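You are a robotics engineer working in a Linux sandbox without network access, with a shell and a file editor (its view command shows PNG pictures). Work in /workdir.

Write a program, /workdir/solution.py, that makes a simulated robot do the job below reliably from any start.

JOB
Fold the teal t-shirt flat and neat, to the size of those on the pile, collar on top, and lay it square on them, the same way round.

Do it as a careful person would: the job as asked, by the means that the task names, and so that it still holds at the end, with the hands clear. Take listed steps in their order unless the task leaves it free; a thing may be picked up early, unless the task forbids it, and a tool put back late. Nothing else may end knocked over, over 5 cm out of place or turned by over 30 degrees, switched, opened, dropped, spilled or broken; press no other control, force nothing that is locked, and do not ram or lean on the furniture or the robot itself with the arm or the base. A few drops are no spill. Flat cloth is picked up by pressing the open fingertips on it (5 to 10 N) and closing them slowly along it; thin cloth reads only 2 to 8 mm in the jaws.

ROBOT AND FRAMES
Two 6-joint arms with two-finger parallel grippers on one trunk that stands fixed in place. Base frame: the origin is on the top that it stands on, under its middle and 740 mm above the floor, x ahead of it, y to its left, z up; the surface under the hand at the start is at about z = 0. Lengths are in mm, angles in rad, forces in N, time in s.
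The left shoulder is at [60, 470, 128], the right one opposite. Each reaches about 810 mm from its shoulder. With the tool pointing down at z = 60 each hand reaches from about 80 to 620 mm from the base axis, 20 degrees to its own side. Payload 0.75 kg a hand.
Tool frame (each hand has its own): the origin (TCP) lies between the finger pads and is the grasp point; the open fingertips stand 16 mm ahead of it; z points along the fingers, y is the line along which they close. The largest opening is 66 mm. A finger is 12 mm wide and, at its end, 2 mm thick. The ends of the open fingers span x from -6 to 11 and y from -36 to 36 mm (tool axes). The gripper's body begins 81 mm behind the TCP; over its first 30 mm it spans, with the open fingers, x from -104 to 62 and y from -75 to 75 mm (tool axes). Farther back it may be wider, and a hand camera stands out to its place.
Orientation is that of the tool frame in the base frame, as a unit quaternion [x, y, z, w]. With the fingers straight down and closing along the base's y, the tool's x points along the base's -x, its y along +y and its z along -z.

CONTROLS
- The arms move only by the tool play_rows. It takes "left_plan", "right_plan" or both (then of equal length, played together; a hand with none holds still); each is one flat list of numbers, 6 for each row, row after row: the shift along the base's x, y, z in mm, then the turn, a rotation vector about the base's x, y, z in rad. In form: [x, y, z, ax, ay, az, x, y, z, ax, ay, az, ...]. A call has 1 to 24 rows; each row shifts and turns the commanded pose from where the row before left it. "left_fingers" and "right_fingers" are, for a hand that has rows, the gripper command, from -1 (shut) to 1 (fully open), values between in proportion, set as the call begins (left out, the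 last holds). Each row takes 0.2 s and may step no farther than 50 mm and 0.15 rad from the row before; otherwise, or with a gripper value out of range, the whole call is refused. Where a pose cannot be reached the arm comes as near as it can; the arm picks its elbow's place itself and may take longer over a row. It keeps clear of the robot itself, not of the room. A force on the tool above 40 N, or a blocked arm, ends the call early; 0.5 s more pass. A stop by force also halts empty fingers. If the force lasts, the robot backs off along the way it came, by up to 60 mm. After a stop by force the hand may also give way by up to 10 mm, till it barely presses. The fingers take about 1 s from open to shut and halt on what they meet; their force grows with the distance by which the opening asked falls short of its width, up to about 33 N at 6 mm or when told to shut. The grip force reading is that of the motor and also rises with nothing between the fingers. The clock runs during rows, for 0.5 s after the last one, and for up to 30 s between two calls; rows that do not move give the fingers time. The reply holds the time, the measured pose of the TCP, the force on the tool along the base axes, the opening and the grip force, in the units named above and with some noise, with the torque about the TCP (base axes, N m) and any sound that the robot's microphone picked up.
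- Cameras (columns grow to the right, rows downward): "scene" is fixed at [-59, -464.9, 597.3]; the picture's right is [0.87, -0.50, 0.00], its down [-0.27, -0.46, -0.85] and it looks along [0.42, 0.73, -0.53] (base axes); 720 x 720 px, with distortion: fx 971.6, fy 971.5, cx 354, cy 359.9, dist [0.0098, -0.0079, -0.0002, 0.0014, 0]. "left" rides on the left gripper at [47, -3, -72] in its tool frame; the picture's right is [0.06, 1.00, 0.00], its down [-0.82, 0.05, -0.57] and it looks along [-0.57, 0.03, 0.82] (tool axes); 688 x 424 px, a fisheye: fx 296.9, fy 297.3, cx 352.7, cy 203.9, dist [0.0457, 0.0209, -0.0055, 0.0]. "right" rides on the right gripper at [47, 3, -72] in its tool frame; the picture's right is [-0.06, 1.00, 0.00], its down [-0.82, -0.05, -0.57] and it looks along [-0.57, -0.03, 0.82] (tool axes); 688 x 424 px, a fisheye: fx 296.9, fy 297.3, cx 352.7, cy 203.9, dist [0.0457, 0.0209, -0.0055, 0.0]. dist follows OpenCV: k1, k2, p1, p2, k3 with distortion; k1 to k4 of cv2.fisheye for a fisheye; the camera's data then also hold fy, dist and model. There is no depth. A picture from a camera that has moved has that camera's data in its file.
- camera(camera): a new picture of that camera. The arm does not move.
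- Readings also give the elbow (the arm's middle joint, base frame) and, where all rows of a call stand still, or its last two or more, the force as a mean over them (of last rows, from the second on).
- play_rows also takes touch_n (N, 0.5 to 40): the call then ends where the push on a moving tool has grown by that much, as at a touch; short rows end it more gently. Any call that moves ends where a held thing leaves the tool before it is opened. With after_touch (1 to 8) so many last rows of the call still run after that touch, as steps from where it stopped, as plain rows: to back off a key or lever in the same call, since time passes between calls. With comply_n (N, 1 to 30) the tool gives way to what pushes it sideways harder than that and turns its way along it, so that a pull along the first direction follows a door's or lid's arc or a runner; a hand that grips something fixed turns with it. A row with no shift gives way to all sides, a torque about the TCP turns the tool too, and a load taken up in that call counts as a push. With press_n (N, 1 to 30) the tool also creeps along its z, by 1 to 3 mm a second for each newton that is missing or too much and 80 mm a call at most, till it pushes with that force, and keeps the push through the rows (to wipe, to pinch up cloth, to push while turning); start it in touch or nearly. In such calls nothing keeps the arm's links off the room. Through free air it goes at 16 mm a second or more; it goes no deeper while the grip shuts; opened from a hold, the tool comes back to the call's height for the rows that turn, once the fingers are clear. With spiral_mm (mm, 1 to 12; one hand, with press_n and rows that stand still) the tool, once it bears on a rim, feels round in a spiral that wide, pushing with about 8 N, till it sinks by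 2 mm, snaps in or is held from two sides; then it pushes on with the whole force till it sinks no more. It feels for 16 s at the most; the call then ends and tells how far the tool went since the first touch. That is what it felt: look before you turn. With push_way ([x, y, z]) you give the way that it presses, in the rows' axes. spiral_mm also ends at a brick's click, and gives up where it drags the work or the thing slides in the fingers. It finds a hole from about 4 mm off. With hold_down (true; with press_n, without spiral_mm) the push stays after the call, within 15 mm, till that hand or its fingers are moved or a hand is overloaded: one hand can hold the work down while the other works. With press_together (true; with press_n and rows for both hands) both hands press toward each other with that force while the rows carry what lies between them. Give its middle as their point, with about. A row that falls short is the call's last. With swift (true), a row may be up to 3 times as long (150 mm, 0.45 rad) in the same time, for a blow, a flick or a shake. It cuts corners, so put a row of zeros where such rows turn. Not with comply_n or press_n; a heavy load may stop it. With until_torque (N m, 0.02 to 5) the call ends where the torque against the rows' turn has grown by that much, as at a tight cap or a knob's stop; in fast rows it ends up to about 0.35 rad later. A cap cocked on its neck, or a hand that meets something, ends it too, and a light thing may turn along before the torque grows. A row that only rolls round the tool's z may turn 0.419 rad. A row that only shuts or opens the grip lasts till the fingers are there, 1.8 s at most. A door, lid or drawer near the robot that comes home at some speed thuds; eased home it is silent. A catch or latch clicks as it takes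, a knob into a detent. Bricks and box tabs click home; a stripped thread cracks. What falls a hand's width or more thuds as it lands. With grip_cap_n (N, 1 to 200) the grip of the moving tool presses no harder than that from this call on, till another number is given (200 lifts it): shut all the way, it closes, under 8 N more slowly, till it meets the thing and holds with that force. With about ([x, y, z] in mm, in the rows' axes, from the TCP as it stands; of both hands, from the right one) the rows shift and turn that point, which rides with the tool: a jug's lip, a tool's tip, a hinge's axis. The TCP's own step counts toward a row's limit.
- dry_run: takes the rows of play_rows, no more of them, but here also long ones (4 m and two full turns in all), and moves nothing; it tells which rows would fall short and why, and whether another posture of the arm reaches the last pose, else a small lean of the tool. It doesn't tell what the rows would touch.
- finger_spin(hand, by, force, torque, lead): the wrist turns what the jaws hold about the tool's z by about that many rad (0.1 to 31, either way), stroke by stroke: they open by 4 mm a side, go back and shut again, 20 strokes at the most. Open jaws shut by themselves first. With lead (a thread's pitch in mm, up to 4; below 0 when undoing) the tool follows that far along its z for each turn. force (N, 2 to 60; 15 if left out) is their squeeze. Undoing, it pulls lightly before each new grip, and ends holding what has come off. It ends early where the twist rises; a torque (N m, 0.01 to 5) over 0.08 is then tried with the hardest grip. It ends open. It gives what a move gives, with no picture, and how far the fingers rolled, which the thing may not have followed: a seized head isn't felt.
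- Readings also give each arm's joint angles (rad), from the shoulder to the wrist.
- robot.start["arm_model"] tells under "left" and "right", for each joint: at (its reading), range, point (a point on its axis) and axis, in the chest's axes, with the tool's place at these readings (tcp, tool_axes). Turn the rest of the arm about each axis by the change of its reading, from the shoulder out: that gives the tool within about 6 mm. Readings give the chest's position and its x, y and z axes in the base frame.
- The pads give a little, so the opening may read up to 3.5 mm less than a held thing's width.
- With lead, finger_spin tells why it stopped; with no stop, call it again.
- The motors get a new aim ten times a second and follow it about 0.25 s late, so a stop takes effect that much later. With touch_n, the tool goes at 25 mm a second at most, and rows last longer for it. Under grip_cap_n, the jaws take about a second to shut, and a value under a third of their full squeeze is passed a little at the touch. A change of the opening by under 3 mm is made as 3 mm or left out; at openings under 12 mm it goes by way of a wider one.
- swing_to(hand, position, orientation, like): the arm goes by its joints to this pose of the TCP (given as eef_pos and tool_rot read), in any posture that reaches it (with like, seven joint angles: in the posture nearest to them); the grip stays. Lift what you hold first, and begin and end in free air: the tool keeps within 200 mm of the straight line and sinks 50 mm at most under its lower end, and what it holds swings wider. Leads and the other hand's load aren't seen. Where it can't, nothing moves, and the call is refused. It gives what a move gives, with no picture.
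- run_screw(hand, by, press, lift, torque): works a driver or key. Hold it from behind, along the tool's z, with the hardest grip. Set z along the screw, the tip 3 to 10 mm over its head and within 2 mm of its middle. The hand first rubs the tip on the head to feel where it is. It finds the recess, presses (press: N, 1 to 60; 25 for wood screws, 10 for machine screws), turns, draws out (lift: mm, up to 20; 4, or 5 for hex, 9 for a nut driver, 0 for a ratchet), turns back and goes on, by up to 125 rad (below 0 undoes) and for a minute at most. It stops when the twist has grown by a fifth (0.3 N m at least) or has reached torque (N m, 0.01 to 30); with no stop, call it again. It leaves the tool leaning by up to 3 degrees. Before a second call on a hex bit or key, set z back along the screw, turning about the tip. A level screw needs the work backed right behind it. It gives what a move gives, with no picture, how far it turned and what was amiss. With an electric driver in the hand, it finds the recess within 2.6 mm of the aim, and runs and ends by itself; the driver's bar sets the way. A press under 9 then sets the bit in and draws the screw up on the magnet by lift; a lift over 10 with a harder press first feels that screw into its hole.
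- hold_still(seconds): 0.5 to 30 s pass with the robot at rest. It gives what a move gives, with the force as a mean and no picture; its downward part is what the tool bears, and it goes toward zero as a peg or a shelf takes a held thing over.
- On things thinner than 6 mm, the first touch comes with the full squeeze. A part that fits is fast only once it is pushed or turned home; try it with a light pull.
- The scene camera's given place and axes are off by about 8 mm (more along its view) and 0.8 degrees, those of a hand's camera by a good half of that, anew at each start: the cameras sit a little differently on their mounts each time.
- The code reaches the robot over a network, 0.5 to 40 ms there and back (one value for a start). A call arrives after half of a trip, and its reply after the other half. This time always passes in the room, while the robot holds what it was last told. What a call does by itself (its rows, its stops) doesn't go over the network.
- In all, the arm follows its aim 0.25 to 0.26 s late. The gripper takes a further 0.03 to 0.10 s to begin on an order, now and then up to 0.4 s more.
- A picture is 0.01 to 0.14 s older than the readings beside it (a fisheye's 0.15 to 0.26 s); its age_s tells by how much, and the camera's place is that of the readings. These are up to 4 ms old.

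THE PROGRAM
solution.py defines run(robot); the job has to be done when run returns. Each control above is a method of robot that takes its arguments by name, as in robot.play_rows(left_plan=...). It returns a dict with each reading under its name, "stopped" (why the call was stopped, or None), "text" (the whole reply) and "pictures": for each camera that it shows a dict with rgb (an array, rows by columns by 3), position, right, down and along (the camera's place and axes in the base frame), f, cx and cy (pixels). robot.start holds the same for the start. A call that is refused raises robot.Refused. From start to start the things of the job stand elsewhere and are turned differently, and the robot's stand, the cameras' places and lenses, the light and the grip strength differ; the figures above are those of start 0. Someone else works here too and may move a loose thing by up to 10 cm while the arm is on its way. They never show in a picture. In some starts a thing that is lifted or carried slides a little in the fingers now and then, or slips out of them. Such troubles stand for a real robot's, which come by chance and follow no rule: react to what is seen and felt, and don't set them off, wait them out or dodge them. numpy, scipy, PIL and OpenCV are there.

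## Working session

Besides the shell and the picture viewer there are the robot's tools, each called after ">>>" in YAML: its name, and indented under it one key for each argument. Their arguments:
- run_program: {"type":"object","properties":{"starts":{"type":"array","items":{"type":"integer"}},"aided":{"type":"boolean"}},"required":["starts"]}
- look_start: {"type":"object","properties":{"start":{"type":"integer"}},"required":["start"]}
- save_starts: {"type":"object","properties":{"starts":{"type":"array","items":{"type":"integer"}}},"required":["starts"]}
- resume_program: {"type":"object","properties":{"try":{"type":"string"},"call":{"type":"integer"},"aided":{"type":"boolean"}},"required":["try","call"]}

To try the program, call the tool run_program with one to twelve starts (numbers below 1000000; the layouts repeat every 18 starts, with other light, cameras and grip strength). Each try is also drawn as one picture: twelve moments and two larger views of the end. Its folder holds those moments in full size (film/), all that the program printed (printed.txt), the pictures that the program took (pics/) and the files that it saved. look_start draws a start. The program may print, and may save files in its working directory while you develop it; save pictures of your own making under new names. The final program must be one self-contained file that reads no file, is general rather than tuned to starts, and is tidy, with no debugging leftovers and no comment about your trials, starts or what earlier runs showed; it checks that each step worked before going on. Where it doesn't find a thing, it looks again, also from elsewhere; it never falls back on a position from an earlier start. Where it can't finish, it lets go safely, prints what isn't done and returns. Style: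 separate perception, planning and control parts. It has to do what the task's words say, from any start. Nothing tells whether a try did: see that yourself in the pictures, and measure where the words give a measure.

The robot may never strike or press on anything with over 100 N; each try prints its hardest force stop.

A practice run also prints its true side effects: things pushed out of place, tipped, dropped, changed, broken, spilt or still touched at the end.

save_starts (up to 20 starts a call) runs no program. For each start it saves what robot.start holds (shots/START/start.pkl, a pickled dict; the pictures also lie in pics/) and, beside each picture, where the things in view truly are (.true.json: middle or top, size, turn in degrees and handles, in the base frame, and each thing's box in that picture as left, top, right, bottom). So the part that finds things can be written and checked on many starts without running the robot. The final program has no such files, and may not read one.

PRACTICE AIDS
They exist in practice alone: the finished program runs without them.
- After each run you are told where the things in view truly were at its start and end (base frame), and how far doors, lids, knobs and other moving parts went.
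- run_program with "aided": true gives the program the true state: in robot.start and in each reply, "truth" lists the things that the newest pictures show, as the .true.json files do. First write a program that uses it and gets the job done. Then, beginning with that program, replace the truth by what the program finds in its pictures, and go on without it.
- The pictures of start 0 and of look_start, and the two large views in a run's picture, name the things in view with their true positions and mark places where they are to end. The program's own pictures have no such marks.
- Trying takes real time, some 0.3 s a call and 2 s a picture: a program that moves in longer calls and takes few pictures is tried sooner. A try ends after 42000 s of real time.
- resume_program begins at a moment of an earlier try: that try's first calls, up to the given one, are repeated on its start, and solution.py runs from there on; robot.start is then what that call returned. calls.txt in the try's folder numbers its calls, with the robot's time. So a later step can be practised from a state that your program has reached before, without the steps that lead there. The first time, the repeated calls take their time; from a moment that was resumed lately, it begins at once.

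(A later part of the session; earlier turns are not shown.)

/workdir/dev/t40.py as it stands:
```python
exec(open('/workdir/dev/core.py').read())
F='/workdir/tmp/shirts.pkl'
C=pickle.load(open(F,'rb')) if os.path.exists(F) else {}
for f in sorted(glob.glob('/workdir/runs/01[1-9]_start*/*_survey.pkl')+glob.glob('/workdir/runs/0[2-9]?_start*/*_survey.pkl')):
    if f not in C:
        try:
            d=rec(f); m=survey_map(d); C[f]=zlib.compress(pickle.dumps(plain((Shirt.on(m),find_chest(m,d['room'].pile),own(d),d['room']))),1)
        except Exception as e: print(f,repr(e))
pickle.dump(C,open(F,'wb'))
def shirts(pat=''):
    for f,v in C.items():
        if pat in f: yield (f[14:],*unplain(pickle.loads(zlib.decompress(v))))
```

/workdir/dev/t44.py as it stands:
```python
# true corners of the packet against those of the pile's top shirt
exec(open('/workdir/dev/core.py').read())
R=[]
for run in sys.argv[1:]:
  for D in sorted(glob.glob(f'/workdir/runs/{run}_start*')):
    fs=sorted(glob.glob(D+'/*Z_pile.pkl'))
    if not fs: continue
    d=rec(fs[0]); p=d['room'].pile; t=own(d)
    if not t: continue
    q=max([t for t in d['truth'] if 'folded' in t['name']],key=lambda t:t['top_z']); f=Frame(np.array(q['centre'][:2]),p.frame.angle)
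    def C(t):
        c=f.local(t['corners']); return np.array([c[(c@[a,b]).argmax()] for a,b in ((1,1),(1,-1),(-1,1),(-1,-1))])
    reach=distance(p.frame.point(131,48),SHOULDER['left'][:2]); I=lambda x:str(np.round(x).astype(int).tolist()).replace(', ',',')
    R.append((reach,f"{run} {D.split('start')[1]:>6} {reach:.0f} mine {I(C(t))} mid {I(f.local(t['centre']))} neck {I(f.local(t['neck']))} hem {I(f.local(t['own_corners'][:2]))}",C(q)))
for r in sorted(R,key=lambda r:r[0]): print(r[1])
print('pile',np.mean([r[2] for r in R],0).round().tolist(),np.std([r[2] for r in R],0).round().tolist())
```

>>> run_program:
  starts: [690066,461629,263451,230080,743729,957012,900061,426429,92820,758245,307311,868606]
  aided: true

```text
start 690066: the program ran to its end; ended at 303 s after 142 calls; force stops 0; side effects: none; picture: runs/019_start690066/film.png
truly, at the start (base frame, mm): teal t-shirt middle [312.0, 22.0, 24.0], its own corners (two of the hem, then the upper outer ends) [[281.0, 36.0, 1.0], [272.0, 12.0, 1.0], [329.0, -67.0, 1.0], [214.0, 90.0, 1.0]], the middle of its top edge [322.0, 68.0, 1.0], 25% lying open; folded teal t-shirt middle [137.0, -228.0, 49.0]; folded teal t-shirt middle [143.0, -226.0, 29.0]; folded teal t-shirt middle [135.0, -223.0, 9.0]; lint roller middle [503.0, 508.0, 25.0], turned -78.0 degrees
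truly, at the end (base frame, mm): teal t-shirt middle [126.0, -233.0, 69.0], its own corners (two of the hem, then the upper outer ends) [[213.0, -140.0, 69.0], [232.0, -271.0, 69.0], [138.0, -172.0, 72.0], [178.0, -245.0, 69.0]], the middle of its top edge [227.0, -185.0, 61.0], 26% lying open; folded teal t-shirt middle [134.0, -229.0, 45.0]; folded teal t-shirt middle [142.0, -227.0, 27.0]; folded teal t-shirt middle [134.0, -223.0, 8.0]; lint roller middle [503.0, 508.0, 25.0], turned -78.0 degrees; sticky notes middle [565.0, -501.0, 5.0], turned -95.0 degrees
Done.
4 ABJK [(86, -101), (87, -98), (87, -98)]

start 461629: the program ran to its end; ended at 354 s after 173 calls; force stops 0; side effects: none; picture: runs/019_start461629/film.png
truly, at the start (base frame, mm): teal t-shirt middle [338.0, 93.0, 20.0], its own corners (two of the hem, then the upper outer ends) [[315.0, 118.0, -3.0], [298.0, 100.0, -3.0], [320.0, 5.0, -4.0], [275.0, 194.0, -4.0]], the middle of its top edge [366.0, 133.0, -3.0], 25% lying open; folded teal t-shirt middle [158.0, -179.0, 44.0]; folded teal t-shirt middle [164.0, -180.0, 24.0]; folded teal t-shirt middle [157.0, -175.0, 5.0]
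truly, at the end (base frame, mm): teal t-shirt middle [143.0, -186.0, 68.0], its own corners (two of the hem, then the upper outer ends) [[213.0, -144.0, 85.0], [238.0, -209.0, 72.0], [191.0, -148.0, 86.0], [188.0, -208.0, 71.0]], the middle of its top edge [257.0, -193.0, 69.0], 25% lying open; folded teal t-shirt middle [154.0, -180.0, 41.0]; folded teal t-shirt middle [162.0, -180.0, 22.0]; folded teal t-shirt middle [157.0, -175.0, 4.0]; sticky notes middle [489.0, -498.0, 0.0], turned -103.0 degrees; lint roller middle [554.0, 510.0, 21.0], turned -86.0 degrees
Done.
10 ABJJK [(92, -111), (92, -107), (92, -107)]

start 263451: the program ran to its end; ended at 299 s after 145 calls; force stops 0; side effects: none; picture: runs/019_start263451/film.png
truly, at the start (base frame, mm): teal t-shirt middle [220.0, 105.0, 19.0], its own corners (two of the hem, then the upper outer ends) [[186.0, 105.0, -4.0], [188.0, 80.0, -4.0], [274.0, 33.0, -5.0], [102.0, 125.0, -5.0]], the middle of its top edge [209.0, 152.0, -4.0], 25% lying open; lint roller middle [439.0, 562.0, 20.0], turned -75.0 degrees; folded teal t-shirt middle [153.0, -257.0, 43.0]; folded teal t-shirt middle [159.0, -260.0, 23.0]; folded teal t-shirt middle [155.0, -252.0, 4.0]
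truly, at the end (base frame, mm): teal t-shirt middle [143.0, -252.0, 63.0], its own corners (two of the hem, then the upper outer ends) [[241.0, -284.0, 65.0], [210.0, -340.0, 57.0], [195.0, -226.0, 73.0], [152.0, -315.0, 64.0]], the middle of its top edge [245.0, -284.0, 67.0], 26% lying open; folded teal t-shirt middle [150.0, -256.0, 39.0]; folded teal t-shirt middle [157.0, -259.0, 21.0]; folded teal t-shirt middle [155.0, -252.0, 3.0]; sticky notes middle [560.0, -441.0, -1.0], turned -92.0 degrees
Trouble: a hand did not get to its place
Done.
10 ABJK! [(91, -100), (92, -97)]

start 230080: the program ran to its end; ended at 250 s after 120 calls; force stops 0; side effects: none; picture: runs/019_start230080/film.png
truly, at the start (base frame, mm): teal t-shirt middle [330.0, 46.0, 23.0], its own corners (two of the hem, then the upper outer ends) [[301.0, 64.0, -1.0], [290.0, 41.0, -1.0], [338.0, -44.0, -1.0], [241.0, 125.0, -1.0]], the middle of its top edge [346.0, 91.0, -1.0], 25% lying open; folded teal t-shirt middle [182.0, -222.0, 47.0]; folded teal t-shirt middle [188.0, -221.0, 27.0]; folded teal t-shirt middle [181.0, -218.0, 7.0]
truly, at the end (base frame, mm): teal t-shirt middle [171.0, -226.0, 69.0], its own corners (two of the hem, then the upper outer ends) [[267.0, -165.0, 65.0], [270.0, -241.0, 66.0], [193.0, -174.0, 75.0], [206.0, -263.0, 65.0]], the middle of its top edge [273.0, -183.0, 67.0], 24% lying open; folded teal t-shirt middle [178.0, -224.0, 43.0]; folded teal t-shirt middle [187.0, -222.0, 25.0]; folded teal t-shirt middle [180.0, -218.0, 7.0]; sticky notes middle [448.0, -517.0, 3.0], turned -108.0 degrees
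Done.
4 ABJK [(84, -91)]

start 743729: the program ran to its end; ended at 304 s after 146 calls; force stops 0; side effects: none; picture: runs/019_start743729/film.png
truly, at the start (base frame, mm): teal t-shirt middle [225.0, 177.0, 17.0], its own corners (two of the hem, then the upper outer ends) [[192.0, 184.0, -6.0], [188.0, 159.0, -6.0], [261.0, 93.0, -7.0], [116.0, 224.0, -7.0]], the middle of its top edge [226.0, 224.0, -7.0], 25% lying open; sticky notes middle [551.0, -374.0, -3.0], turned -94.0 degrees; folded teal t-shirt middle [213.0, -156.0, 41.0]; folded teal t-shirt middle [218.0, -153.0, 21.0]; folded teal t-shirt middle [210.0, -153.0, 2.0]
truly, at the end (base frame, mm): teal t-shirt middle [199.0, -156.0, 63.0], its own corners (two of the hem, then the upper outer ends) [[258.0, -62.0, 65.0], [297.0, -128.0, 60.0], [187.0, -102.0, 63.0], [271.0, -191.0, 68.0]], the middle of its top edge [286.0, -85.0, 55.0], 24% lying open; folded teal t-shirt middle [212.0, -157.0, 39.0]; folded teal t-shirt middle [218.0, -153.0, 20.0]; folded teal t-shirt middle [210.0, -153.0, 1.0]; sticky notes middle [551.0, -374.0, -3.0], turned -94.0 degrees
Done.
10 ABJJK [(89, -81)]

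start 957012: the program ran to its end; ended at 295 s after 144 calls; force stops 0; side effects: none; picture: runs/019_start957012/film.png
truly, at the start (base frame, mm): teal t-shirt middle [305.0, 108.0, 24.0], its own corners (two of the hem, then the upper outer ends) [[279.0, 130.0, 1.0], [264.0, 109.0, 1.0], [297.0, 17.0, 0.0], [230.0, 200.0, 0.0]], the middle of its top edge [327.0, 150.0, 1.0], 25% lying open; folded teal t-shirt middle [103.0, -166.0, 48.0]; folded teal t-shirt middle [109.0, -166.0, 28.0]; folded teal t-shirt middle [102.0, -161.0, 9.0]; lint roller middle [495.0, 583.0, 25.0], turned -81.0 degrees
truly, at the end (base frame, mm): teal t-shirt middle [85.0, -159.0, 69.0], its own corners (two of the hem, then the upper outer ends) [[179.0, -83.0, 64.0], [174.0, -174.0, 66.0], [125.0, -112.0, 78.0], [124.0, -170.0, 67.0]], the middle of its top edge [185.0, -130.0, 61.0], 23% lying open; folded teal t-shirt middle [99.0, -166.0, 45.0]; folded teal t-shirt middle [107.0, -166.0, 27.0]; folded teal t-shirt middle [101.0, -161.0, 8.0]; sticky notes middle [507.0, -427.0, 4.0], turned -98.0 degrees
Done.
10 ABJK [(99, -79), (98, -80), (98, -79)]

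start 900061: the program ran to its end; ended at 293 s after 140 calls; force stops 0; side effects: none; picture: runs/019_start900061/film.png
truly, at the start (base frame, mm): teal t-shirt middle [219.0, 73.0, 22.0], its own corners (two of the hem, then the upper outer ends) [[196.0, 98.0, -2.0], [179.0, 79.0, -2.0], [201.0, -16.0, -2.0], [156.0, 173.0, -2.0]], the middle of its top edge [247.0, 112.0, -2.0], 25% lying open; folded teal t-shirt middle [202.0, -238.0, 46.0]; lint roller middle [472.0, 559.0, 22.0], turned -78.0 degrees; folded teal t-shirt middle [208.0, -238.0, 26.0]; folded teal t-shirt middle [201.0, -233.0, 6.0]
truly, at the end (base frame, mm): teal t-shirt middle [191.0, -235.0, 67.0], its own corners (two of the hem, then the upper outer ends) [[286.0, -175.0, 62.0], [291.0, -273.0, 61.0], [225.0, -189.0, 72.0], [228.0, -263.0, 78.0]], the middle of its top edge [295.0, -210.0, 59.0], 27% lying open; folded teal t-shirt middle [198.0, -239.0, 42.0]; folded teal t-shirt middle [206.0, -239.0, 24.0]; folded teal t-shirt middle [200.0, -234.0, 6.0]; lint roller middle [472.0, 559.0, 22.0], turned -78.0 degrees; sticky notes middle [534.0, -449.0, 2.0], turned -95.0 degrees
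Done.
4 ABJK [(103, -94), (101, -94), (101, -94)]

start 426429: the program ran to its end; ended at 329 s after 160 calls; force stops 0; side effects: none; picture: runs/019_start426429/film.png
truly, at the start (base frame, mm): teal t-shirt middle [335.0, 42.0, 25.0], its own corners (two of the hem, then the upper outer ends) [[303.0, 54.0, 1.0], [296.0, 30.0, 1.0], [359.0, -45.0, 1.0], [233.0, 103.0, 1.0]], the middle of its top edge [342.0, 89.0, 1.0], 25% lying open; folded teal t-shirt middle [85.0, -235.0, 49.0]; folded teal t-shirt middle [91.0, -238.0, 29.0]; folded teal t-shirt middle [87.0, -231.0, 9.0]; lint roller middle [595.0, 490.0, 25.0], turned -91.0 degrees
truly, at the end (base frame, mm): teal t-shirt middle [74.0, -232.0, 71.0], its own corners (two of the hem, then the upper outer ends) [[178.0, -240.0, 71.0], [151.0, -277.0, 69.0], [124.0, -201.0, 88.0], [120.0, -237.0, 66.0]], the middle of its top edge [177.0, -259.0, 65.0], 23% lying open; folded teal t-shirt middle [83.0, -235.0, 46.0]; folded teal t-shirt middle [90.0, -238.0, 27.0]; folded teal t-shirt middle [86.0, -231.0, 9.0]; sticky notes middle [442.0, -508.0, 5.0], turned -108.0 degrees; lint roller middle [595.0, 490.0, 25.0], turned -91.0 degrees
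Done.
10 ABJJK [(84, -91)]

start 92820: the program ran to its end; ended at 302 s after 147 calls; force stops 0; side effects: none; picture: runs/019_start92820/film.png
truly, at the start (base frame, mm): teal t-shirt middle [327.0, 69.0, 19.0], its own corners (two of the hem, then the upper outer ends) [[304.0, 94.0, -4.0], [287.0, 75.0, -4.0], [311.0, -20.0, -5.0], [261.0, 168.0, -5.0]], the middle of its top edge [354.0, 109.0, -4.0], 25% lying open; lint roller middle [582.0, 495.0, 20.0], turned -91.0 degrees; folded teal t-shirt middle [131.0, -211.0, 43.0]; folded teal t-shirt middle [136.0, -214.0, 23.0]; folded teal t-shirt middle [132.0, -207.0, 4.0]
truly, at the end (base frame, mm): teal t-shirt middle [125.0, -211.0, 64.0], its own corners (two of the hem, then the upper outer ends) [[252.0, -225.0, 57.0], [197.0, -285.0, 63.0], [181.0, -192.0, 69.0], [145.0, -268.0, 62.0]], the middle of its top edge [221.0, -254.0, 57.0], 24% lying open; folded teal t-shirt middle [128.0, -210.0, 40.0]; folded teal t-shirt middle [135.0, -214.0, 22.0]; sticky notes middle [417.0, -502.0, -1.0], turned -108.0 degrees; folded teal t-shirt middle [132.0, -207.0, 3.0]; lint roller middle [582.0, 495.0, 20.0], turned -91.0 degrees
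Trouble: a move was stopped: stopped in row 15 (right hand): the arm was blocked; the commanded pose is now the measured one
Done.
10 !ABJK [(82, -102), (82, -99), (82, -96)]

start 758245: the program ran to its end; ended at 364 s after 192 calls; force stops 0; side effects: none; picture: runs/019_start758245/film.png
truly, at the start (base frame, mm): teal t-shirt middle [286.0, -5.0, 24.0], its own corners (two of the hem, then the upper outer ends) [[261.0, 18.0, 1.0], [245.0, -2.0, 1.0], [275.0, -95.0, 0.0], [215.0, 90.0, 0.0]], the middle of its top edge [310.0, 36.0, 1.0], 25% lying open; folded teal t-shirt middle [135.0, -244.0, 48.0]; folded teal t-shirt middle [141.0, -246.0, 28.0]; folded teal t-shirt middle [136.0, -239.0, 9.0]; lint roller middle [591.0, 396.0, 25.0], turned -93.0 degrees
truly, at the end (base frame, mm): teal t-shirt middle [120.0, -247.0, 72.0], its own corners (two of the hem, then the upper outer ends) [[221.0, -236.0, 79.0], [177.0, -308.0, 89.0], [166.0, -251.0, 82.0], [140.0, -297.0, 66.0]], the middle of its top edge [233.0, -268.0, 72.0], 27% lying open; folded teal t-shirt middle [131.0, -244.0, 45.0]; folded teal t-shirt middle [139.0, -246.0, 26.0]; folded teal t-shirt middle [135.0, -239.0, 8.0]; sticky notes middle [394.0, -594.0, 4.0], turned -110.0 degrees
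Trouble: a hand did not get to its place
Trouble: a hand did not get to its place
Trouble: a hand did not get to its place
Trouble: a hand did not get to its place
Trouble: a hand did not get to its place
Trouble: a hand did not get to its place
Not done: the shirt is not folded and on the pile.
4 ABJK!!!!!! [(89, -124)]

start 307311: the program ran to its end; ended at 352 s after 173 calls; force stops 0; side effects: none; picture: runs/019_start307311/film.png
truly, at the start (base frame, mm): teal t-shirt middle [342.0, 35.0, 22.0], its own corners (two of the hem, then the upper outer ends) [[313.0, 53.0, -1.0], [302.0, 30.0, -1.0], [350.0, -55.0, -2.0], [253.0, 114.0, -2.0]], the middle of its top edge [358.0, 80.0, -1.0], 25% lying open; folded teal t-shirt middle [95.0, -226.0, 46.0]; folded teal t-shirt middle [100.0, -229.0, 26.0]; folded teal t-shirt middle [97.0, -221.0, 7.0]; lint roller middle [570.0, 469.0, 23.0], turned -87.0 degrees
truly, at the end (base frame, mm): teal t-shirt middle [89.0, -225.0, 66.0], its own corners (two of the hem, then the upper outer ends) [[186.0, -244.0, 65.0], [136.0, -321.0, 55.0], [167.0, -201.0, 79.0], [119.0, -263.0, 65.0]], the middle of its top edge [191.0, -269.0, 58.0], 25% lying open; folded teal t-shirt middle [92.0, -225.0, 42.0]; folded teal t-shirt middle [98.0, -228.0, 24.0]; folded teal t-shirt middle [96.0, -221.0, 6.0]; sticky notes middle [475.0, -536.0, 2.0], turned -104.0 degrees
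Done.
10 ABJJK [(87, -104), (86, -102), (86, -100)]

start 868606: the program ran to its end; ended at 246 s after 118 calls; force stops 0; side effects: none; picture: runs/019_start868606/film.png
truly, at the start (base frame, mm): teal t-shirt middle [266.0, 68.0, 23.0], its own corners (two of the hem, then the upper outer ends) [[236.0, 85.0, -1.0], [225.0, 62.0, -1.0], [275.0, -22.0, -1.0], [175.0, 145.0, -1.0]], the middle of its top edge [280.0, 113.0, -1.0], 25% lying open; folded teal t-shirt middle [154.0, -261.0, 47.0]; folded teal t-shirt middle [160.0, -263.0, 27.0]; folded teal t-shirt middle [154.0, -257.0, 7.0]; lint roller middle [551.0, 468.0, 24.0], turned -86.0 degrees
truly, at the end (base frame, mm): teal t-shirt middle [139.0, -254.0, 68.0], its own corners (two of the hem, then the upper outer ends) [[243.0, -244.0, 64.0], [218.0, -316.0, 66.0], [172.0, -210.0, 72.0], [179.0, -275.0, 65.0]], the middle of its top edge [247.0, -273.0, 61.0], 24% lying open; folded teal t-shirt middle [147.0, -261.0, 43.0]; folded teal t-shirt middle [157.0, -263.0, 24.0]; folded teal t-shirt middle [153.0, -257.0, 7.0]; sticky notes middle [487.0, -540.0, 3.0], turned -103.0 degrees
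Done.
10 ABJK [(90, -83)]
```

```bash
cd /workdir/dev; python3 t27.py 019; python3 t49.py 019; python3 t44.py 019
```

```text
92820 L12 h[ 2 31 40] sd 10.4 print [-1 -1] -4 err 12 thick 36 neck [91, -10] hem [[110, 30], [79, -48]] sl [[32, 35], [25, -48]]
230080 L4 h[18 36 46] sd 9.0 print [0 7] 0 err 9 thick 38 neck [97, 15] hem [[96, 34], [78, -40]] sl [[22, 46], [10, -43]]
263451 L3 h[20 36 41] sd 7.0 print [-3  2] 3 err 12 thick 35 neck [91, 5] hem [[87, 5], [79, -63]] sl [[24, 42], [16, -57]]
307311 L15 h[16 30 41] sd 8.1 print [ 2 -9] -2 err 15 thick 33 neck [102, -4] hem [[89, 16], [71, -73]] sl [[56, 50], [32, -26]]
426429 L9 h[18 33 45] sd 9.1 print [-4 -4] 0 err 11 thick 39 neck [97, 6] hem [[92, 24], [78, -19]] sl [[29, 45], [36, 9]]
461629 L1 h[23 38 50] sd 8.6 print [ -3 -21] -3 err 27 thick 45 neck [95, -23] hem [[55, 30], [75, -37]] sl [[33, 28], [24, -32]]
690066 L0 h[18 28 38] sd 6.1 print [-4  5] 2 err 12 thick 34 neck [94, 8] hem [[98, 54], [67, -79]] sl [[17, 53], [27, -30]]
743729 L5 h[22 29 42] sd 7.0 print [ 1 -1] 1 err 11 thick 38 neck [104, 9] hem [[95, 44], [87, -32]] sl [[15, 55], [28, -66]]
758245 L13 h[23 36 44] sd 8.3 print [-4  1] -1 err 35 thick 44 neck [98, -3] hem [[80, 26], [52, -54]] sl [[29, 0], [13, -51]]
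868606 L16 h[20 34 47] sd 8.8 print [-4 -6] -1 err 10 thick 38 neck [91, 3] hem [[83, 31], [69, -44]] sl [[7, 54], [24, -10]]
900061 L7 h[22 35 43] sd 7.1 print [-4 10] 1 err 14 thick 35 neck [88, 5] hem [[87, 41], [71, -56]] sl [[25, 40], [12, -33]]
957012 L6 h[19 29 40] sd 7.2 print [-4  8] 4 err 15 thick 36 neck [89, 31] hem [[88, 80], [73, -13]] sl [[30, 54], [24, -3]]
019 230080    77    85   163  -102    25  -104   -48    -1    86    93    81    77   179 hem [6,-24] [34,-40] sl [13,37,-26,-69] [22,46,10,-43]
019 263451    87    69   158  -106    42  -109   -33    10    94   105    77    75   199 hem [21,7] [5,-63] sl [-7,36,-11,-87] [24,42,16,-57]
019 307311    96    67   161  -108    38  -111   -22    10    87   107    86    74   196 hem [33,0] [16,-73] sl [20,79,-10,-62] [56,50,32,-26]
019 426429    83    69   147  -105    39  -107   -34    10    86    95    80    75   181 hem [4,14] [24,-19] sl [9,47,-6,-83] [29,45,36,9]
019 461629   104    63   152  -102    51  -107   -16    -3    95   115    81    84   210 hem [28,24] [30,-37] sl [15,65,-26,-45] [33,28,24,-32]
019 690066    81    82   167  -104    38  -102   -42    -4    89   104    81    82   193 hem [11,-24] [54,-79] sl [3,54,-10,-87] [17,53,27,-30]
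019 743729    82    70   146  -107    41  -108   -27    -8    92    83    77    77   175 hem [-11,2] [44,-32] sl [7,60,-2,-70] [15,55,28,-66]
019 758245    86    85   158  -105    30  -106   -41    10    94   127    82    90   221 hem [-1,-12] [26,-54] sl [1,25,-24,-81] [29,0,13,-51]
019 868606    90    70   157  -102    44  -100   -28     9    92    86    84    76   178 hem [18,-17] [31,-44] sl [-5,50,-13,-73] [7,54,24,-10]
019 900061    88    87   166  -103    28  -109   -36     4   106    97    92    76   203 hem [20,-19] [41,-56] sl [6,44,-4,-82] [25,40,12,-33]
019  92820    78    79   149  -105    31  -105   -43     7    84   105    79    78   189 hem [-4,-5] [30,-48] sl [5,46,-18,-95] [32,35,25,-48]
019 957012    74    68   151  -106    31  -102   -37    -8   102    82    76    76   184 hem [22,-6] [80,-13] sl [11,50,-16,-80] [30,54,24,-3]
019   mean    85    75   156  -105    36  -106   -34     3    92   100    82    78   192
           tripL tripR  hemW   pLa   pLb   pRa   pRb  land  maxL  maxR rearL rearR width
019 743729 555 mine [[77,99],[102,-59],[-108,68],[-101,-68]] mid [-10,9] neck [102,13] hem [[94,48],[85,-28]]
019 957012 601 mine [[78,106],[91,-71],[-102,73],[-105,-64]] mid [-13,8] neck [88,28] hem [[88,77],[73,-16]]
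019 461629 632 mine [[84,67],[94,-87],[-97,84],[-107,-82]] mid [-12,-6] neck [101,-23] hem [[62,31],[81,-36]]
019 690066 633 mine [[96,84],[81,-99],[-103,76],[-104,-73]] mid [-8,-2] neck [102,5] hem [[107,52],[76,-81]]
019 230080 656 mine [[117,60],[93,-83],[-99,75],[-97,-75]] mid [-7,0] neck [103,13] hem [[102,32],[84,-42]]
019 900061 683 mine [[97,95],[79,-98],[-98,91],[-101,-70]] mid [-6,5] neck [101,8] hem [[99,44],[84,-53]]
019 426429 718 mine [[97,69],[89,-86],[-104,67],[-107,-67]] mid [-9,0] neck [97,6] hem [[92,25],[78,-19]]
019  92820 720 mine [[108,85],[87,-87],[-89,74],[-100,-65]] mid [-2,-3] neck [102,-10] hem [[121,30],[90,-48]]
019 307311 721 mine [[102,71],[83,-103],[-92,77],[-103,-65]] mid [-2,0] neck [108,-3] hem [[95,16],[77,-72]]
019 758245 727 mine [[100,76],[68,-108],[-100,76],[-103,-78]] mid [-10,-5] neck [105,-2] hem [[86,27],[58,-53]]
019 868606 742 mine [[90,89],[96,-74],[-96,76],[-102,-73]] mid [-9,6] neck [101,4] hem [[92,32],[79,-43]]
019 263451 768 mine [[89,92],[75,-101],[-95,81],[-101,-62]] mid [-8,0] neck [98,7] hem [[95,8],[87,-60]]
pile [[92.0, 91.0], [88.0, -96.0], [-113.0, 71.0], [-116.0, -70.0]] [[2.0, 2.0], [1.0, 1.0], [1.0, 2.0], [1.0, 2.0]]
```

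View /workdir/tmp/m.jpg

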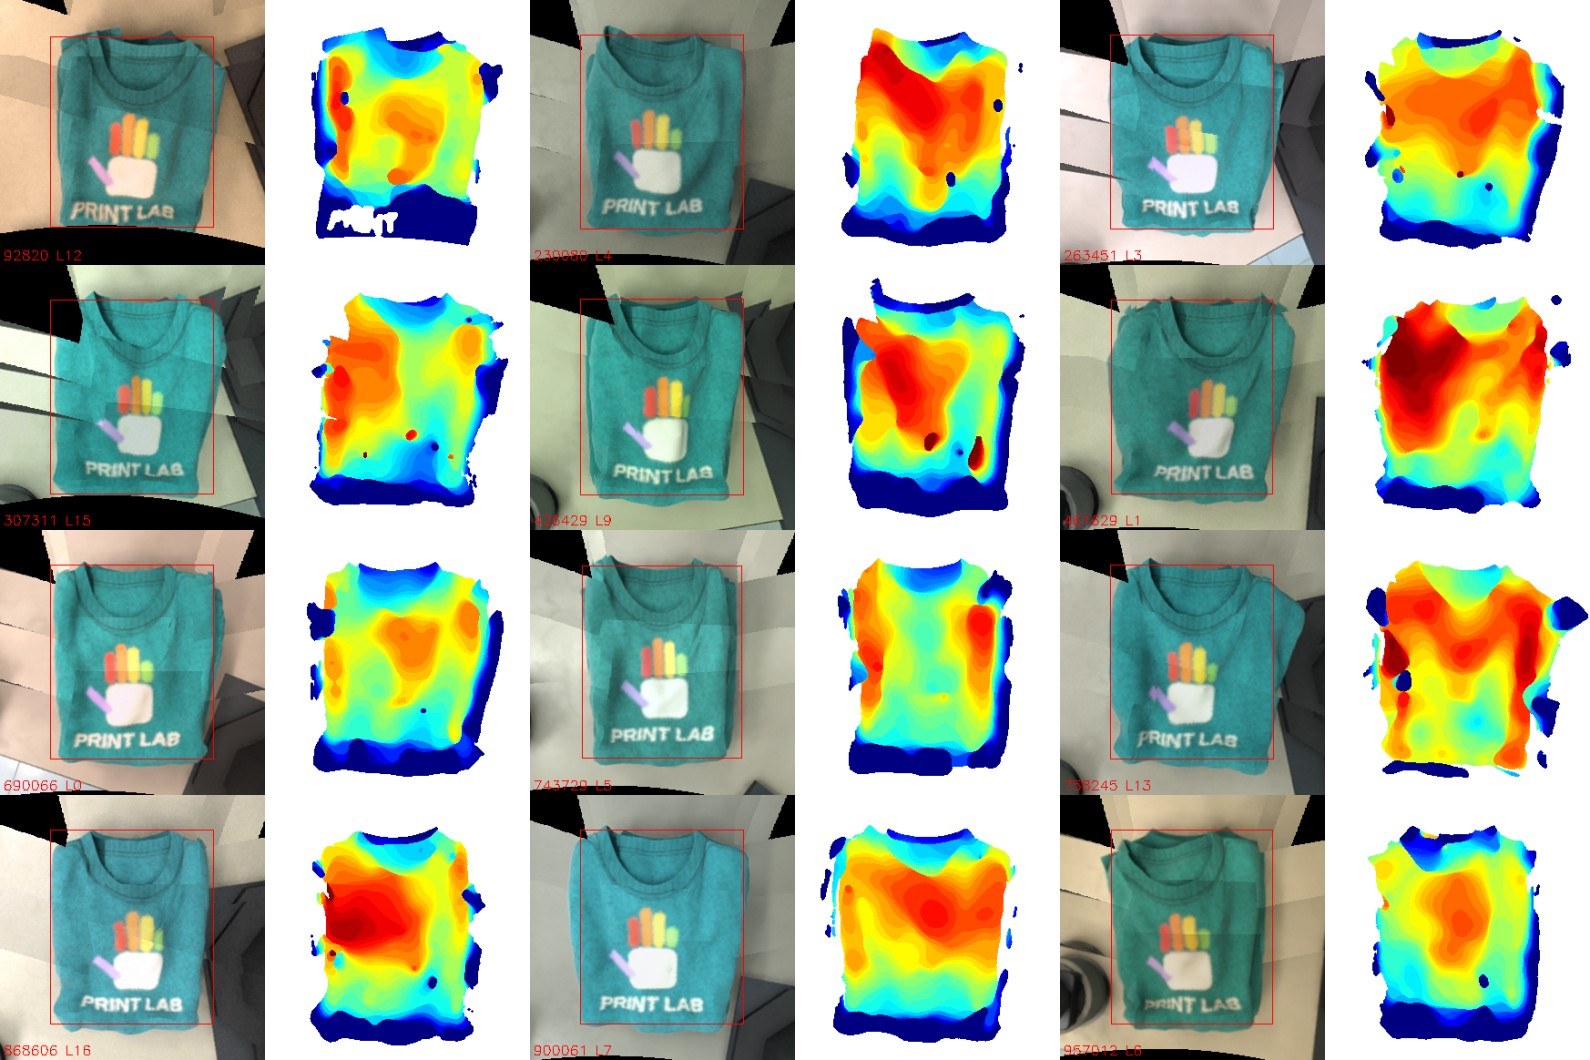

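```bash
cd /workdir/dev; cat src/00_head.py src/05_arm.py src/10_cameras.py
```

```text
"""Fold the crumpled t-shirt like those on the pile and lay it on them.

The robot looks how the shirt lies, does the step that this calls for, and looks again. The steps are:
stretch it by its sleeves, lay it flat by its hem, fold both sides under, and fold it in half onto the pile.

Lengths are in mm, angles in degrees, all in the base frame unless said otherwise.
"""
import itertools
import math
from contextlib import suppress
from dataclasses import dataclass, field, replace

import cv2
import numpy as np
from scipy import ndimage
from scipy.optimize import least_squares
from scipy.spatial.transform import Rotation as Rot

HANDS = ('left', 'right')
TIP = 16.0  # the fingertips stand this far ahead of the TCP
FULL_OPENING = 66.0
UP = np.array([0.0, 0.0, 1.0])
BODY_LENGTH, HALF_BODY, HALF_SPAN, SHIRT_AREA = 425.0, 157.0, 240.0, 148000.0  # of the shirt lying open
FOLDED_HEIGHT = 22.0
CAUTIOUS_REACH = 530.0  # no hand goes farther ahead till it is seen how much room there is


class Trouble(Exception):
    """A step did not work out; the job goes on from a new look."""


def unit(v):
    return np.asarray(v, float) / (np.linalg.norm(v, axis=-1, keepdims=True) + 1e-9)


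def dot(a, b):
    return (a * b).sum(-1)


def heading(v):
    return math.degrees(math.atan2(v[1], v[0]))


def towards(angle):
    return np.array([math.cos(math.radians(angle)), math.sin(math.radians(angle))])


def left_of(v):
    return np.array([-v[1], v[0]])


def wrap(angle):
    return (angle + 180) % 360 - 180


def distance(a, b):
    return float(np.linalg.norm(np.subtract(a, b)))


@dataclass
class Frame:
    """A place and a direction on the table: a ahead along it, b to its left."""
    origin: np.ndarray
    angle: float

    @classmethod
    def across(cls, left, right):
        return cls((left + right) / 2, wrap(heading(left - right) - 90))

    @property
    def ahead(self):
        return towards(self.angle)

    @property
    def left(self):
        return left_of(self.ahead)

    def point(self, a, b=0.0):
        return self.origin + np.multiply.outer(a, self.ahead) + np.multiply.outer(b, self.left)

    def at(self, a, b=0.0, turn=0.0):
        return Frame(self.point(a, b), self.angle + turn)

    def local(self, points):
        return (np.asarray(points)[..., :2] - self.origin) @ np.c_[self.ahead, self.left]


@dataclass
class Pile:
    """The top shirt of the pile; its frame lies in its middle and points to the collar."""
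    frame: Frame
    length: float
    width: float
    top: float
    look: np.ndarray = None  # where it has ink


@dataclass
class Room:
    """What is known of the surroundings; the wall's frame lies at its foot and points into it."""
    table: float = 0.0
    wall: Frame = field(default_factory=lambda: Frame(np.array([CAUTIOUS_REACH, 0.0]), 0.0))
    pile: Pile = None


# ---------------------------------------------------------------- the arms' geometry

SHOULDER = {'left': np.array([60.0, 470.0, 128.0]), 'right': np.array([60.0, -470.0, 128.0])}
UPPER_ARM, FOREARM, WRIST = 305.9, 300.0, 199.8
SOFTNESS = np.radians([0.35, 0.23]) / 1000  # of shoulder and elbow, in rad per N mm
FRICTION = np.array([1700.0, 850.0])  # N mm
HAND_WEIGHT = 7.0  # N


def arm_links(hand, tcp, fingers):
    """Elbow, wrist and the elbow's axis, for TCP places and directions of the fingers."""
    wrist = tcp - WRIST * fingers
    reach = wrist - SHOULDER[hand]
    span = np.clip(np.linalg.norm(reach, axis=-1, keepdims=True), 50, UPPER_ARM + FOREARM - 0.01)
    along = (UPPER_ARM ** 2 - FOREARM ** 2 + span ** 2) / (2 * span)
    hinge = unit(np.cross(UP, reach))
    elbow = SHOULDER[hand] + along * unit(reach) + np.sqrt(UPPER_ARM ** 2 - along ** 2) * np.cross(unit(reach), hinge)
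    return elbow, wrist, hinge


def turn_joints(hand, tcp, tool, angles):
    """Where the tool gets to when the six joints turn on by these angles."""
    fingers = tool.apply(UP)
    elbow, wrist, hinge = arm_links(hand, tcp, fingers)
    forearm = unit(wrist - elbow)
    joints = [(SHOULDER[hand], UP), (SHOULDER[hand], hinge), (elbow, hinge),
              (wrist, forearm), (wrist, unit(np.cross(forearm, fingers))), (wrist, fingers)]
    for (point, axis), angle in zip(joints[::-1], angles[::-1]):
        turn = Rot.from_rotvec(axis * angle, degrees=True)
        tcp, tool = point + turn.apply(tcp - point), turn * tool
    return tcp, tool


def trailing(hand, tcp, fingers, force):
    """How far the tool will lie off its command along a track; force is the reading where the track begins."""
    elbow, wrist, hinge = arm_links(hand, tcp, fingers)
    joints = np.stack([np.broadcast_to(SHOULDER[hand], elbow.shape), elbow], 1)
    wrist_levers, tcp_levers = (np.cross(hinge[:, None], p[:, None] - joints) for p in (wrist, tcp))
    upper, fore = unit(elbow - SHOULDER[hand]), unit(wrist - elbow)
    angles = np.c_[np.arctan2(dot(upper, np.cross(hinge, UP)), upper[:, 2]), np.arccos(dot(upper, fore))]
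    torques = [wrist_levers[0] @ force]
    for turn in np.diff(angles, axis=0):
        torques.append(np.clip(torques[-1] - turn / SOFTNESS, -FRICTION, FRICTION))
    return np.einsum('nj,nji->ni', SOFTNESS * (torques - HAND_WEIGHT * wrist_levers[..., 2]), tcp_levers)


# ---------------------------------------------------------------- perception: cameras

FINGER_CORNERS = np.array([[6.0, -33.5, TIP], [6.0, 33.5, TIP]])  # of the open fingers, in tool axes
LENS_RADIUS = 330.0  # px


@dataclass
class View:
    """A hand camera's picture, with the camera's pose and the tool's."""
    hand: str
    rgb: np.ndarray
    position: np.ndarray
    axes: np.ndarray
    lens: dict
    tcp: np.ndarray
    tool: Rot
    clear: np.ndarray = None

    @classmethod
    def of(cls, hand, picture, tcp, tool):
        lens = {k: picture[k] for k in ('f', 'fy', 'cx', 'cy', 'dist')}
        axes = np.array([picture[k] for k in ('right', 'down', 'along')])
        return cls(hand, picture['rgb'], np.array(picture['position']), axes, lens, tcp, tool)

    def pixels(self, points):
        lens = self.lens
        x, y, z = np.moveaxis((points - self.position) @ self.axes.T, -1, 0)
        out = np.hypot(x, y) + 1e-9
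        angle = np.minimum(np.arctan2(out, z), 1.4)
        scale = angle * np.polyval(np.r_[lens['dist'][::-1], 1], angle ** 2) / out
        return np.stack([lens['f'] * x * scale + lens['cx'], lens['fy'] * y * scale + lens['cy']], -1)

    def sample(self, image, points):
        uv = self.pixels(points).astype(np.float32)
        return cv2.remap(image, uv[..., 0], uv[..., 1], cv2.INTER_LINEAR)


@dataclass
class Mount:
    """What is learnt about a hand's camera and the arm that carries it."""
    clear: np.ndarray  # the pixels that the fingers leave free
    tint: float  # the table's tealness
    shift: np.ndarray  # of the camera, in tool axes
    turn: np.ndarray = field(default_factory=lambda: np.zeros(3))  # of the camera, in tool axes
    offsets: np.ndarray = field(default_factory=lambda: np.zeros(6))  # of the joints from their readings

    def corrected(self, view):
        tcp, tool = turn_joints(view.hand, view.tcp, view.tool, self.offsets)
        to_tool = view.tool.inv()
        return replace(view, position=tcp + tool.apply(to_tool.apply(view.position - view.tcp) + self.shift),
                       axes=(tool * Rot.from_rotvec(self.turn, degrees=True) * to_tool).apply(view.axes),
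                       tcp=tcp, tool=tool, clear=self.clear)


def tealness(rgb):
    red, green = rgb[..., 0].astype(np.float32), rgb[..., 1].astype(np.float32)
    return (green - red) / (green + red + 15)


def find_mount(views):
    """Measures the mount by the fingertips: they are what stays dark in all views of one camera."""
    first = views[0]
    greens = [cv2.GaussianBlur(v.rgb[..., 1].astype(np.float32), (0, 0), 0.7) for v in views]
    light = np.max([g / np.median(g[20:260, 270:440]) for g in greens], 0)
    corners = first.tcp + first.tool.apply(FINGER_CORNERS)
    row, col = np.indices(light.shape)
    clear = (np.hypot(col - first.lens['cx'], row - first.lens['cy']) < LENS_RADIUS).astype(np.uint8)
    seen = []
    for (u, v), outward in zip(first.pixels(corners), (-1, 1)):
        near = np.hypot(col - u - 10 * outward, row - v - 10) < 48
        level = np.mean(np.percentile(light[near], [12, 60]))
        labels, _ = ndimage.label(ndimage.binary_opening(near & (light < level), iterations=1))
        finger = labels == 1 + np.argmax(np.bincount(labels.ravel())[1:])
        reach = np.where(finger, -row - 0.7 * outward * col, -np.inf)
        corner = np.array(np.unravel_index(reach.argmax(), reach.shape)[::-1], float)
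        seen.append(corner)
        outline = np.array([[-5, -6], [-10, 28], [38, 300], [400, 300], [400, 48], [145, 46]]) * [outward, 1] + corner
        cv2.fillPoly(clear, [outline.astype(np.int32)], 0)

    def misses(shift):
        return np.r_[(first.pixels(corners - first.tool.apply(shift)) - seen).ravel(), shift / 4]

    table = np.concatenate([tealness(v.rgb)[20:260, 270:440].ravel() for v in views])
    return Mount(clear, float(np.median(table[table < 0.12])), least_squares(misses, np.zeros(3)).x)


def landmarks(view, height=30.0):
    """Small features of a view, as their rough places and their descriptors."""
    chart = Chart.around(Frame(np.array([250.0, 0.0]), 0.0), 720, 1000, 1.0)
    points = chart.points(height)
    grey = view.sample(cv2.cvtColor(view.rgb, cv2.COLOR_RGB2GRAY), points)
    usable = cv2.erode(view.sample(view.clear, points), np.ones((9, 9)))
    sift = cv2.SIFT_create(contrastThreshold=0.008)
    spots = list({(round(k.pt[0]), round(k.pt[1])): k for k in sift.detect(grey, usable)}.values())
    for spot in spots:
        spot.angle = 0
    spots, descriptors = sift.compute(grey, spots)
    places = chart.place(np.array([k.pt[::-1] for k in spots]).reshape(-1, 2))
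    return np.c_[places, np.full(len(places), height)], descriptors


def match_landmarks(views):
    """Pairs of rays (in their cameras' axes) that show the same feature, with the numbers of their views."""
    found = [landmarks(v) for v in views]
    rays = [unit(places - v.position) @ v.axes.T for v, (places, _) in zip(views, found)]
    pairs = []
    for (i, (places_i, looks_i)), (j, (places_j, looks_j)) in itertools.combinations(enumerate(found), 2):
        if distance(views[i].position, views[j].position) < 50 or min(len(places_i), len(places_j)) < 2:
            continue
        for best, second in cv2.BFMatcher().knnMatch(looks_i, looks_j, k=2):
            a, b = best.queryIdx, best.trainIdx
            if best.distance < 0.7 * second.distance and distance(places_i[a], places_j[b]) < 110:
                pairs.append((i, j, rays[i][a], rays[j][b]))
    if len(pairs) < 40:
        raise Trouble('the views have too little in common')
    return [np.array(column) for column in zip(*pairs)]


def cross_rays(views, pairs):
    """By how many pixels each pair of rays misses, and where they come closest."""
    first, second, rays_a, rays_b = pairs
    eyes, axes = np.array([v.position for v in views]), np.array([v.axes for v in views])
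    a, b = np.einsum('ni,nij->nj', rays_a, axes[first]), np.einsum('ni,nij->nj', rays_b, axes[second])
    base = eyes[second] - eyes[first]
    miss = 150 * (dot(unit(np.cross(a, base)), b) - dot(unit(np.cross(b, base)), a))
    cos = dot(a, b)
    depth = (dot(base, a) - cos * dot(base, b)) / (1 - cos ** 2 + 1e-9)
    return miss, eyes[first] + a * depth[:, None]


def adjust_mounts(views, mounts):
    """The mounts with which the views agree best, and the places of the features in them."""
    pairs = match_landmarks([mounts[v.hand].corrected(v) for v in views])
    likely = np.array([0.5, 0.5, 0.5, 1.0, 0.5, 0.5, 2.5, 2.5, 2.5])

    def adjusted(x):
        return {h: replace(mounts[h], turn=e[:3], offsets=e[3:]) for h, e in zip(HANDS, x.reshape(2, -1) * likely)}

    def crossed(x):
        trial = adjusted(x)
        return cross_rays([trial[v.hand].corrected(v) for v in views], pairs)

    def residuals(x, scale):
        miss = crossed(x)[0]
        return np.r_[np.sign(miss) * np.sqrt(np.log1p((miss / scale) ** 2)), x]

    x = np.zeros(2 * len(likely))
    for scale in (10, 4, 2, 1):
        x = least_squares(residuals, x, args=(scale,), max_nfev=8).x
    miss, places = crossed(x)
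    return adjusted(x), places[abs(miss) < 1]
```

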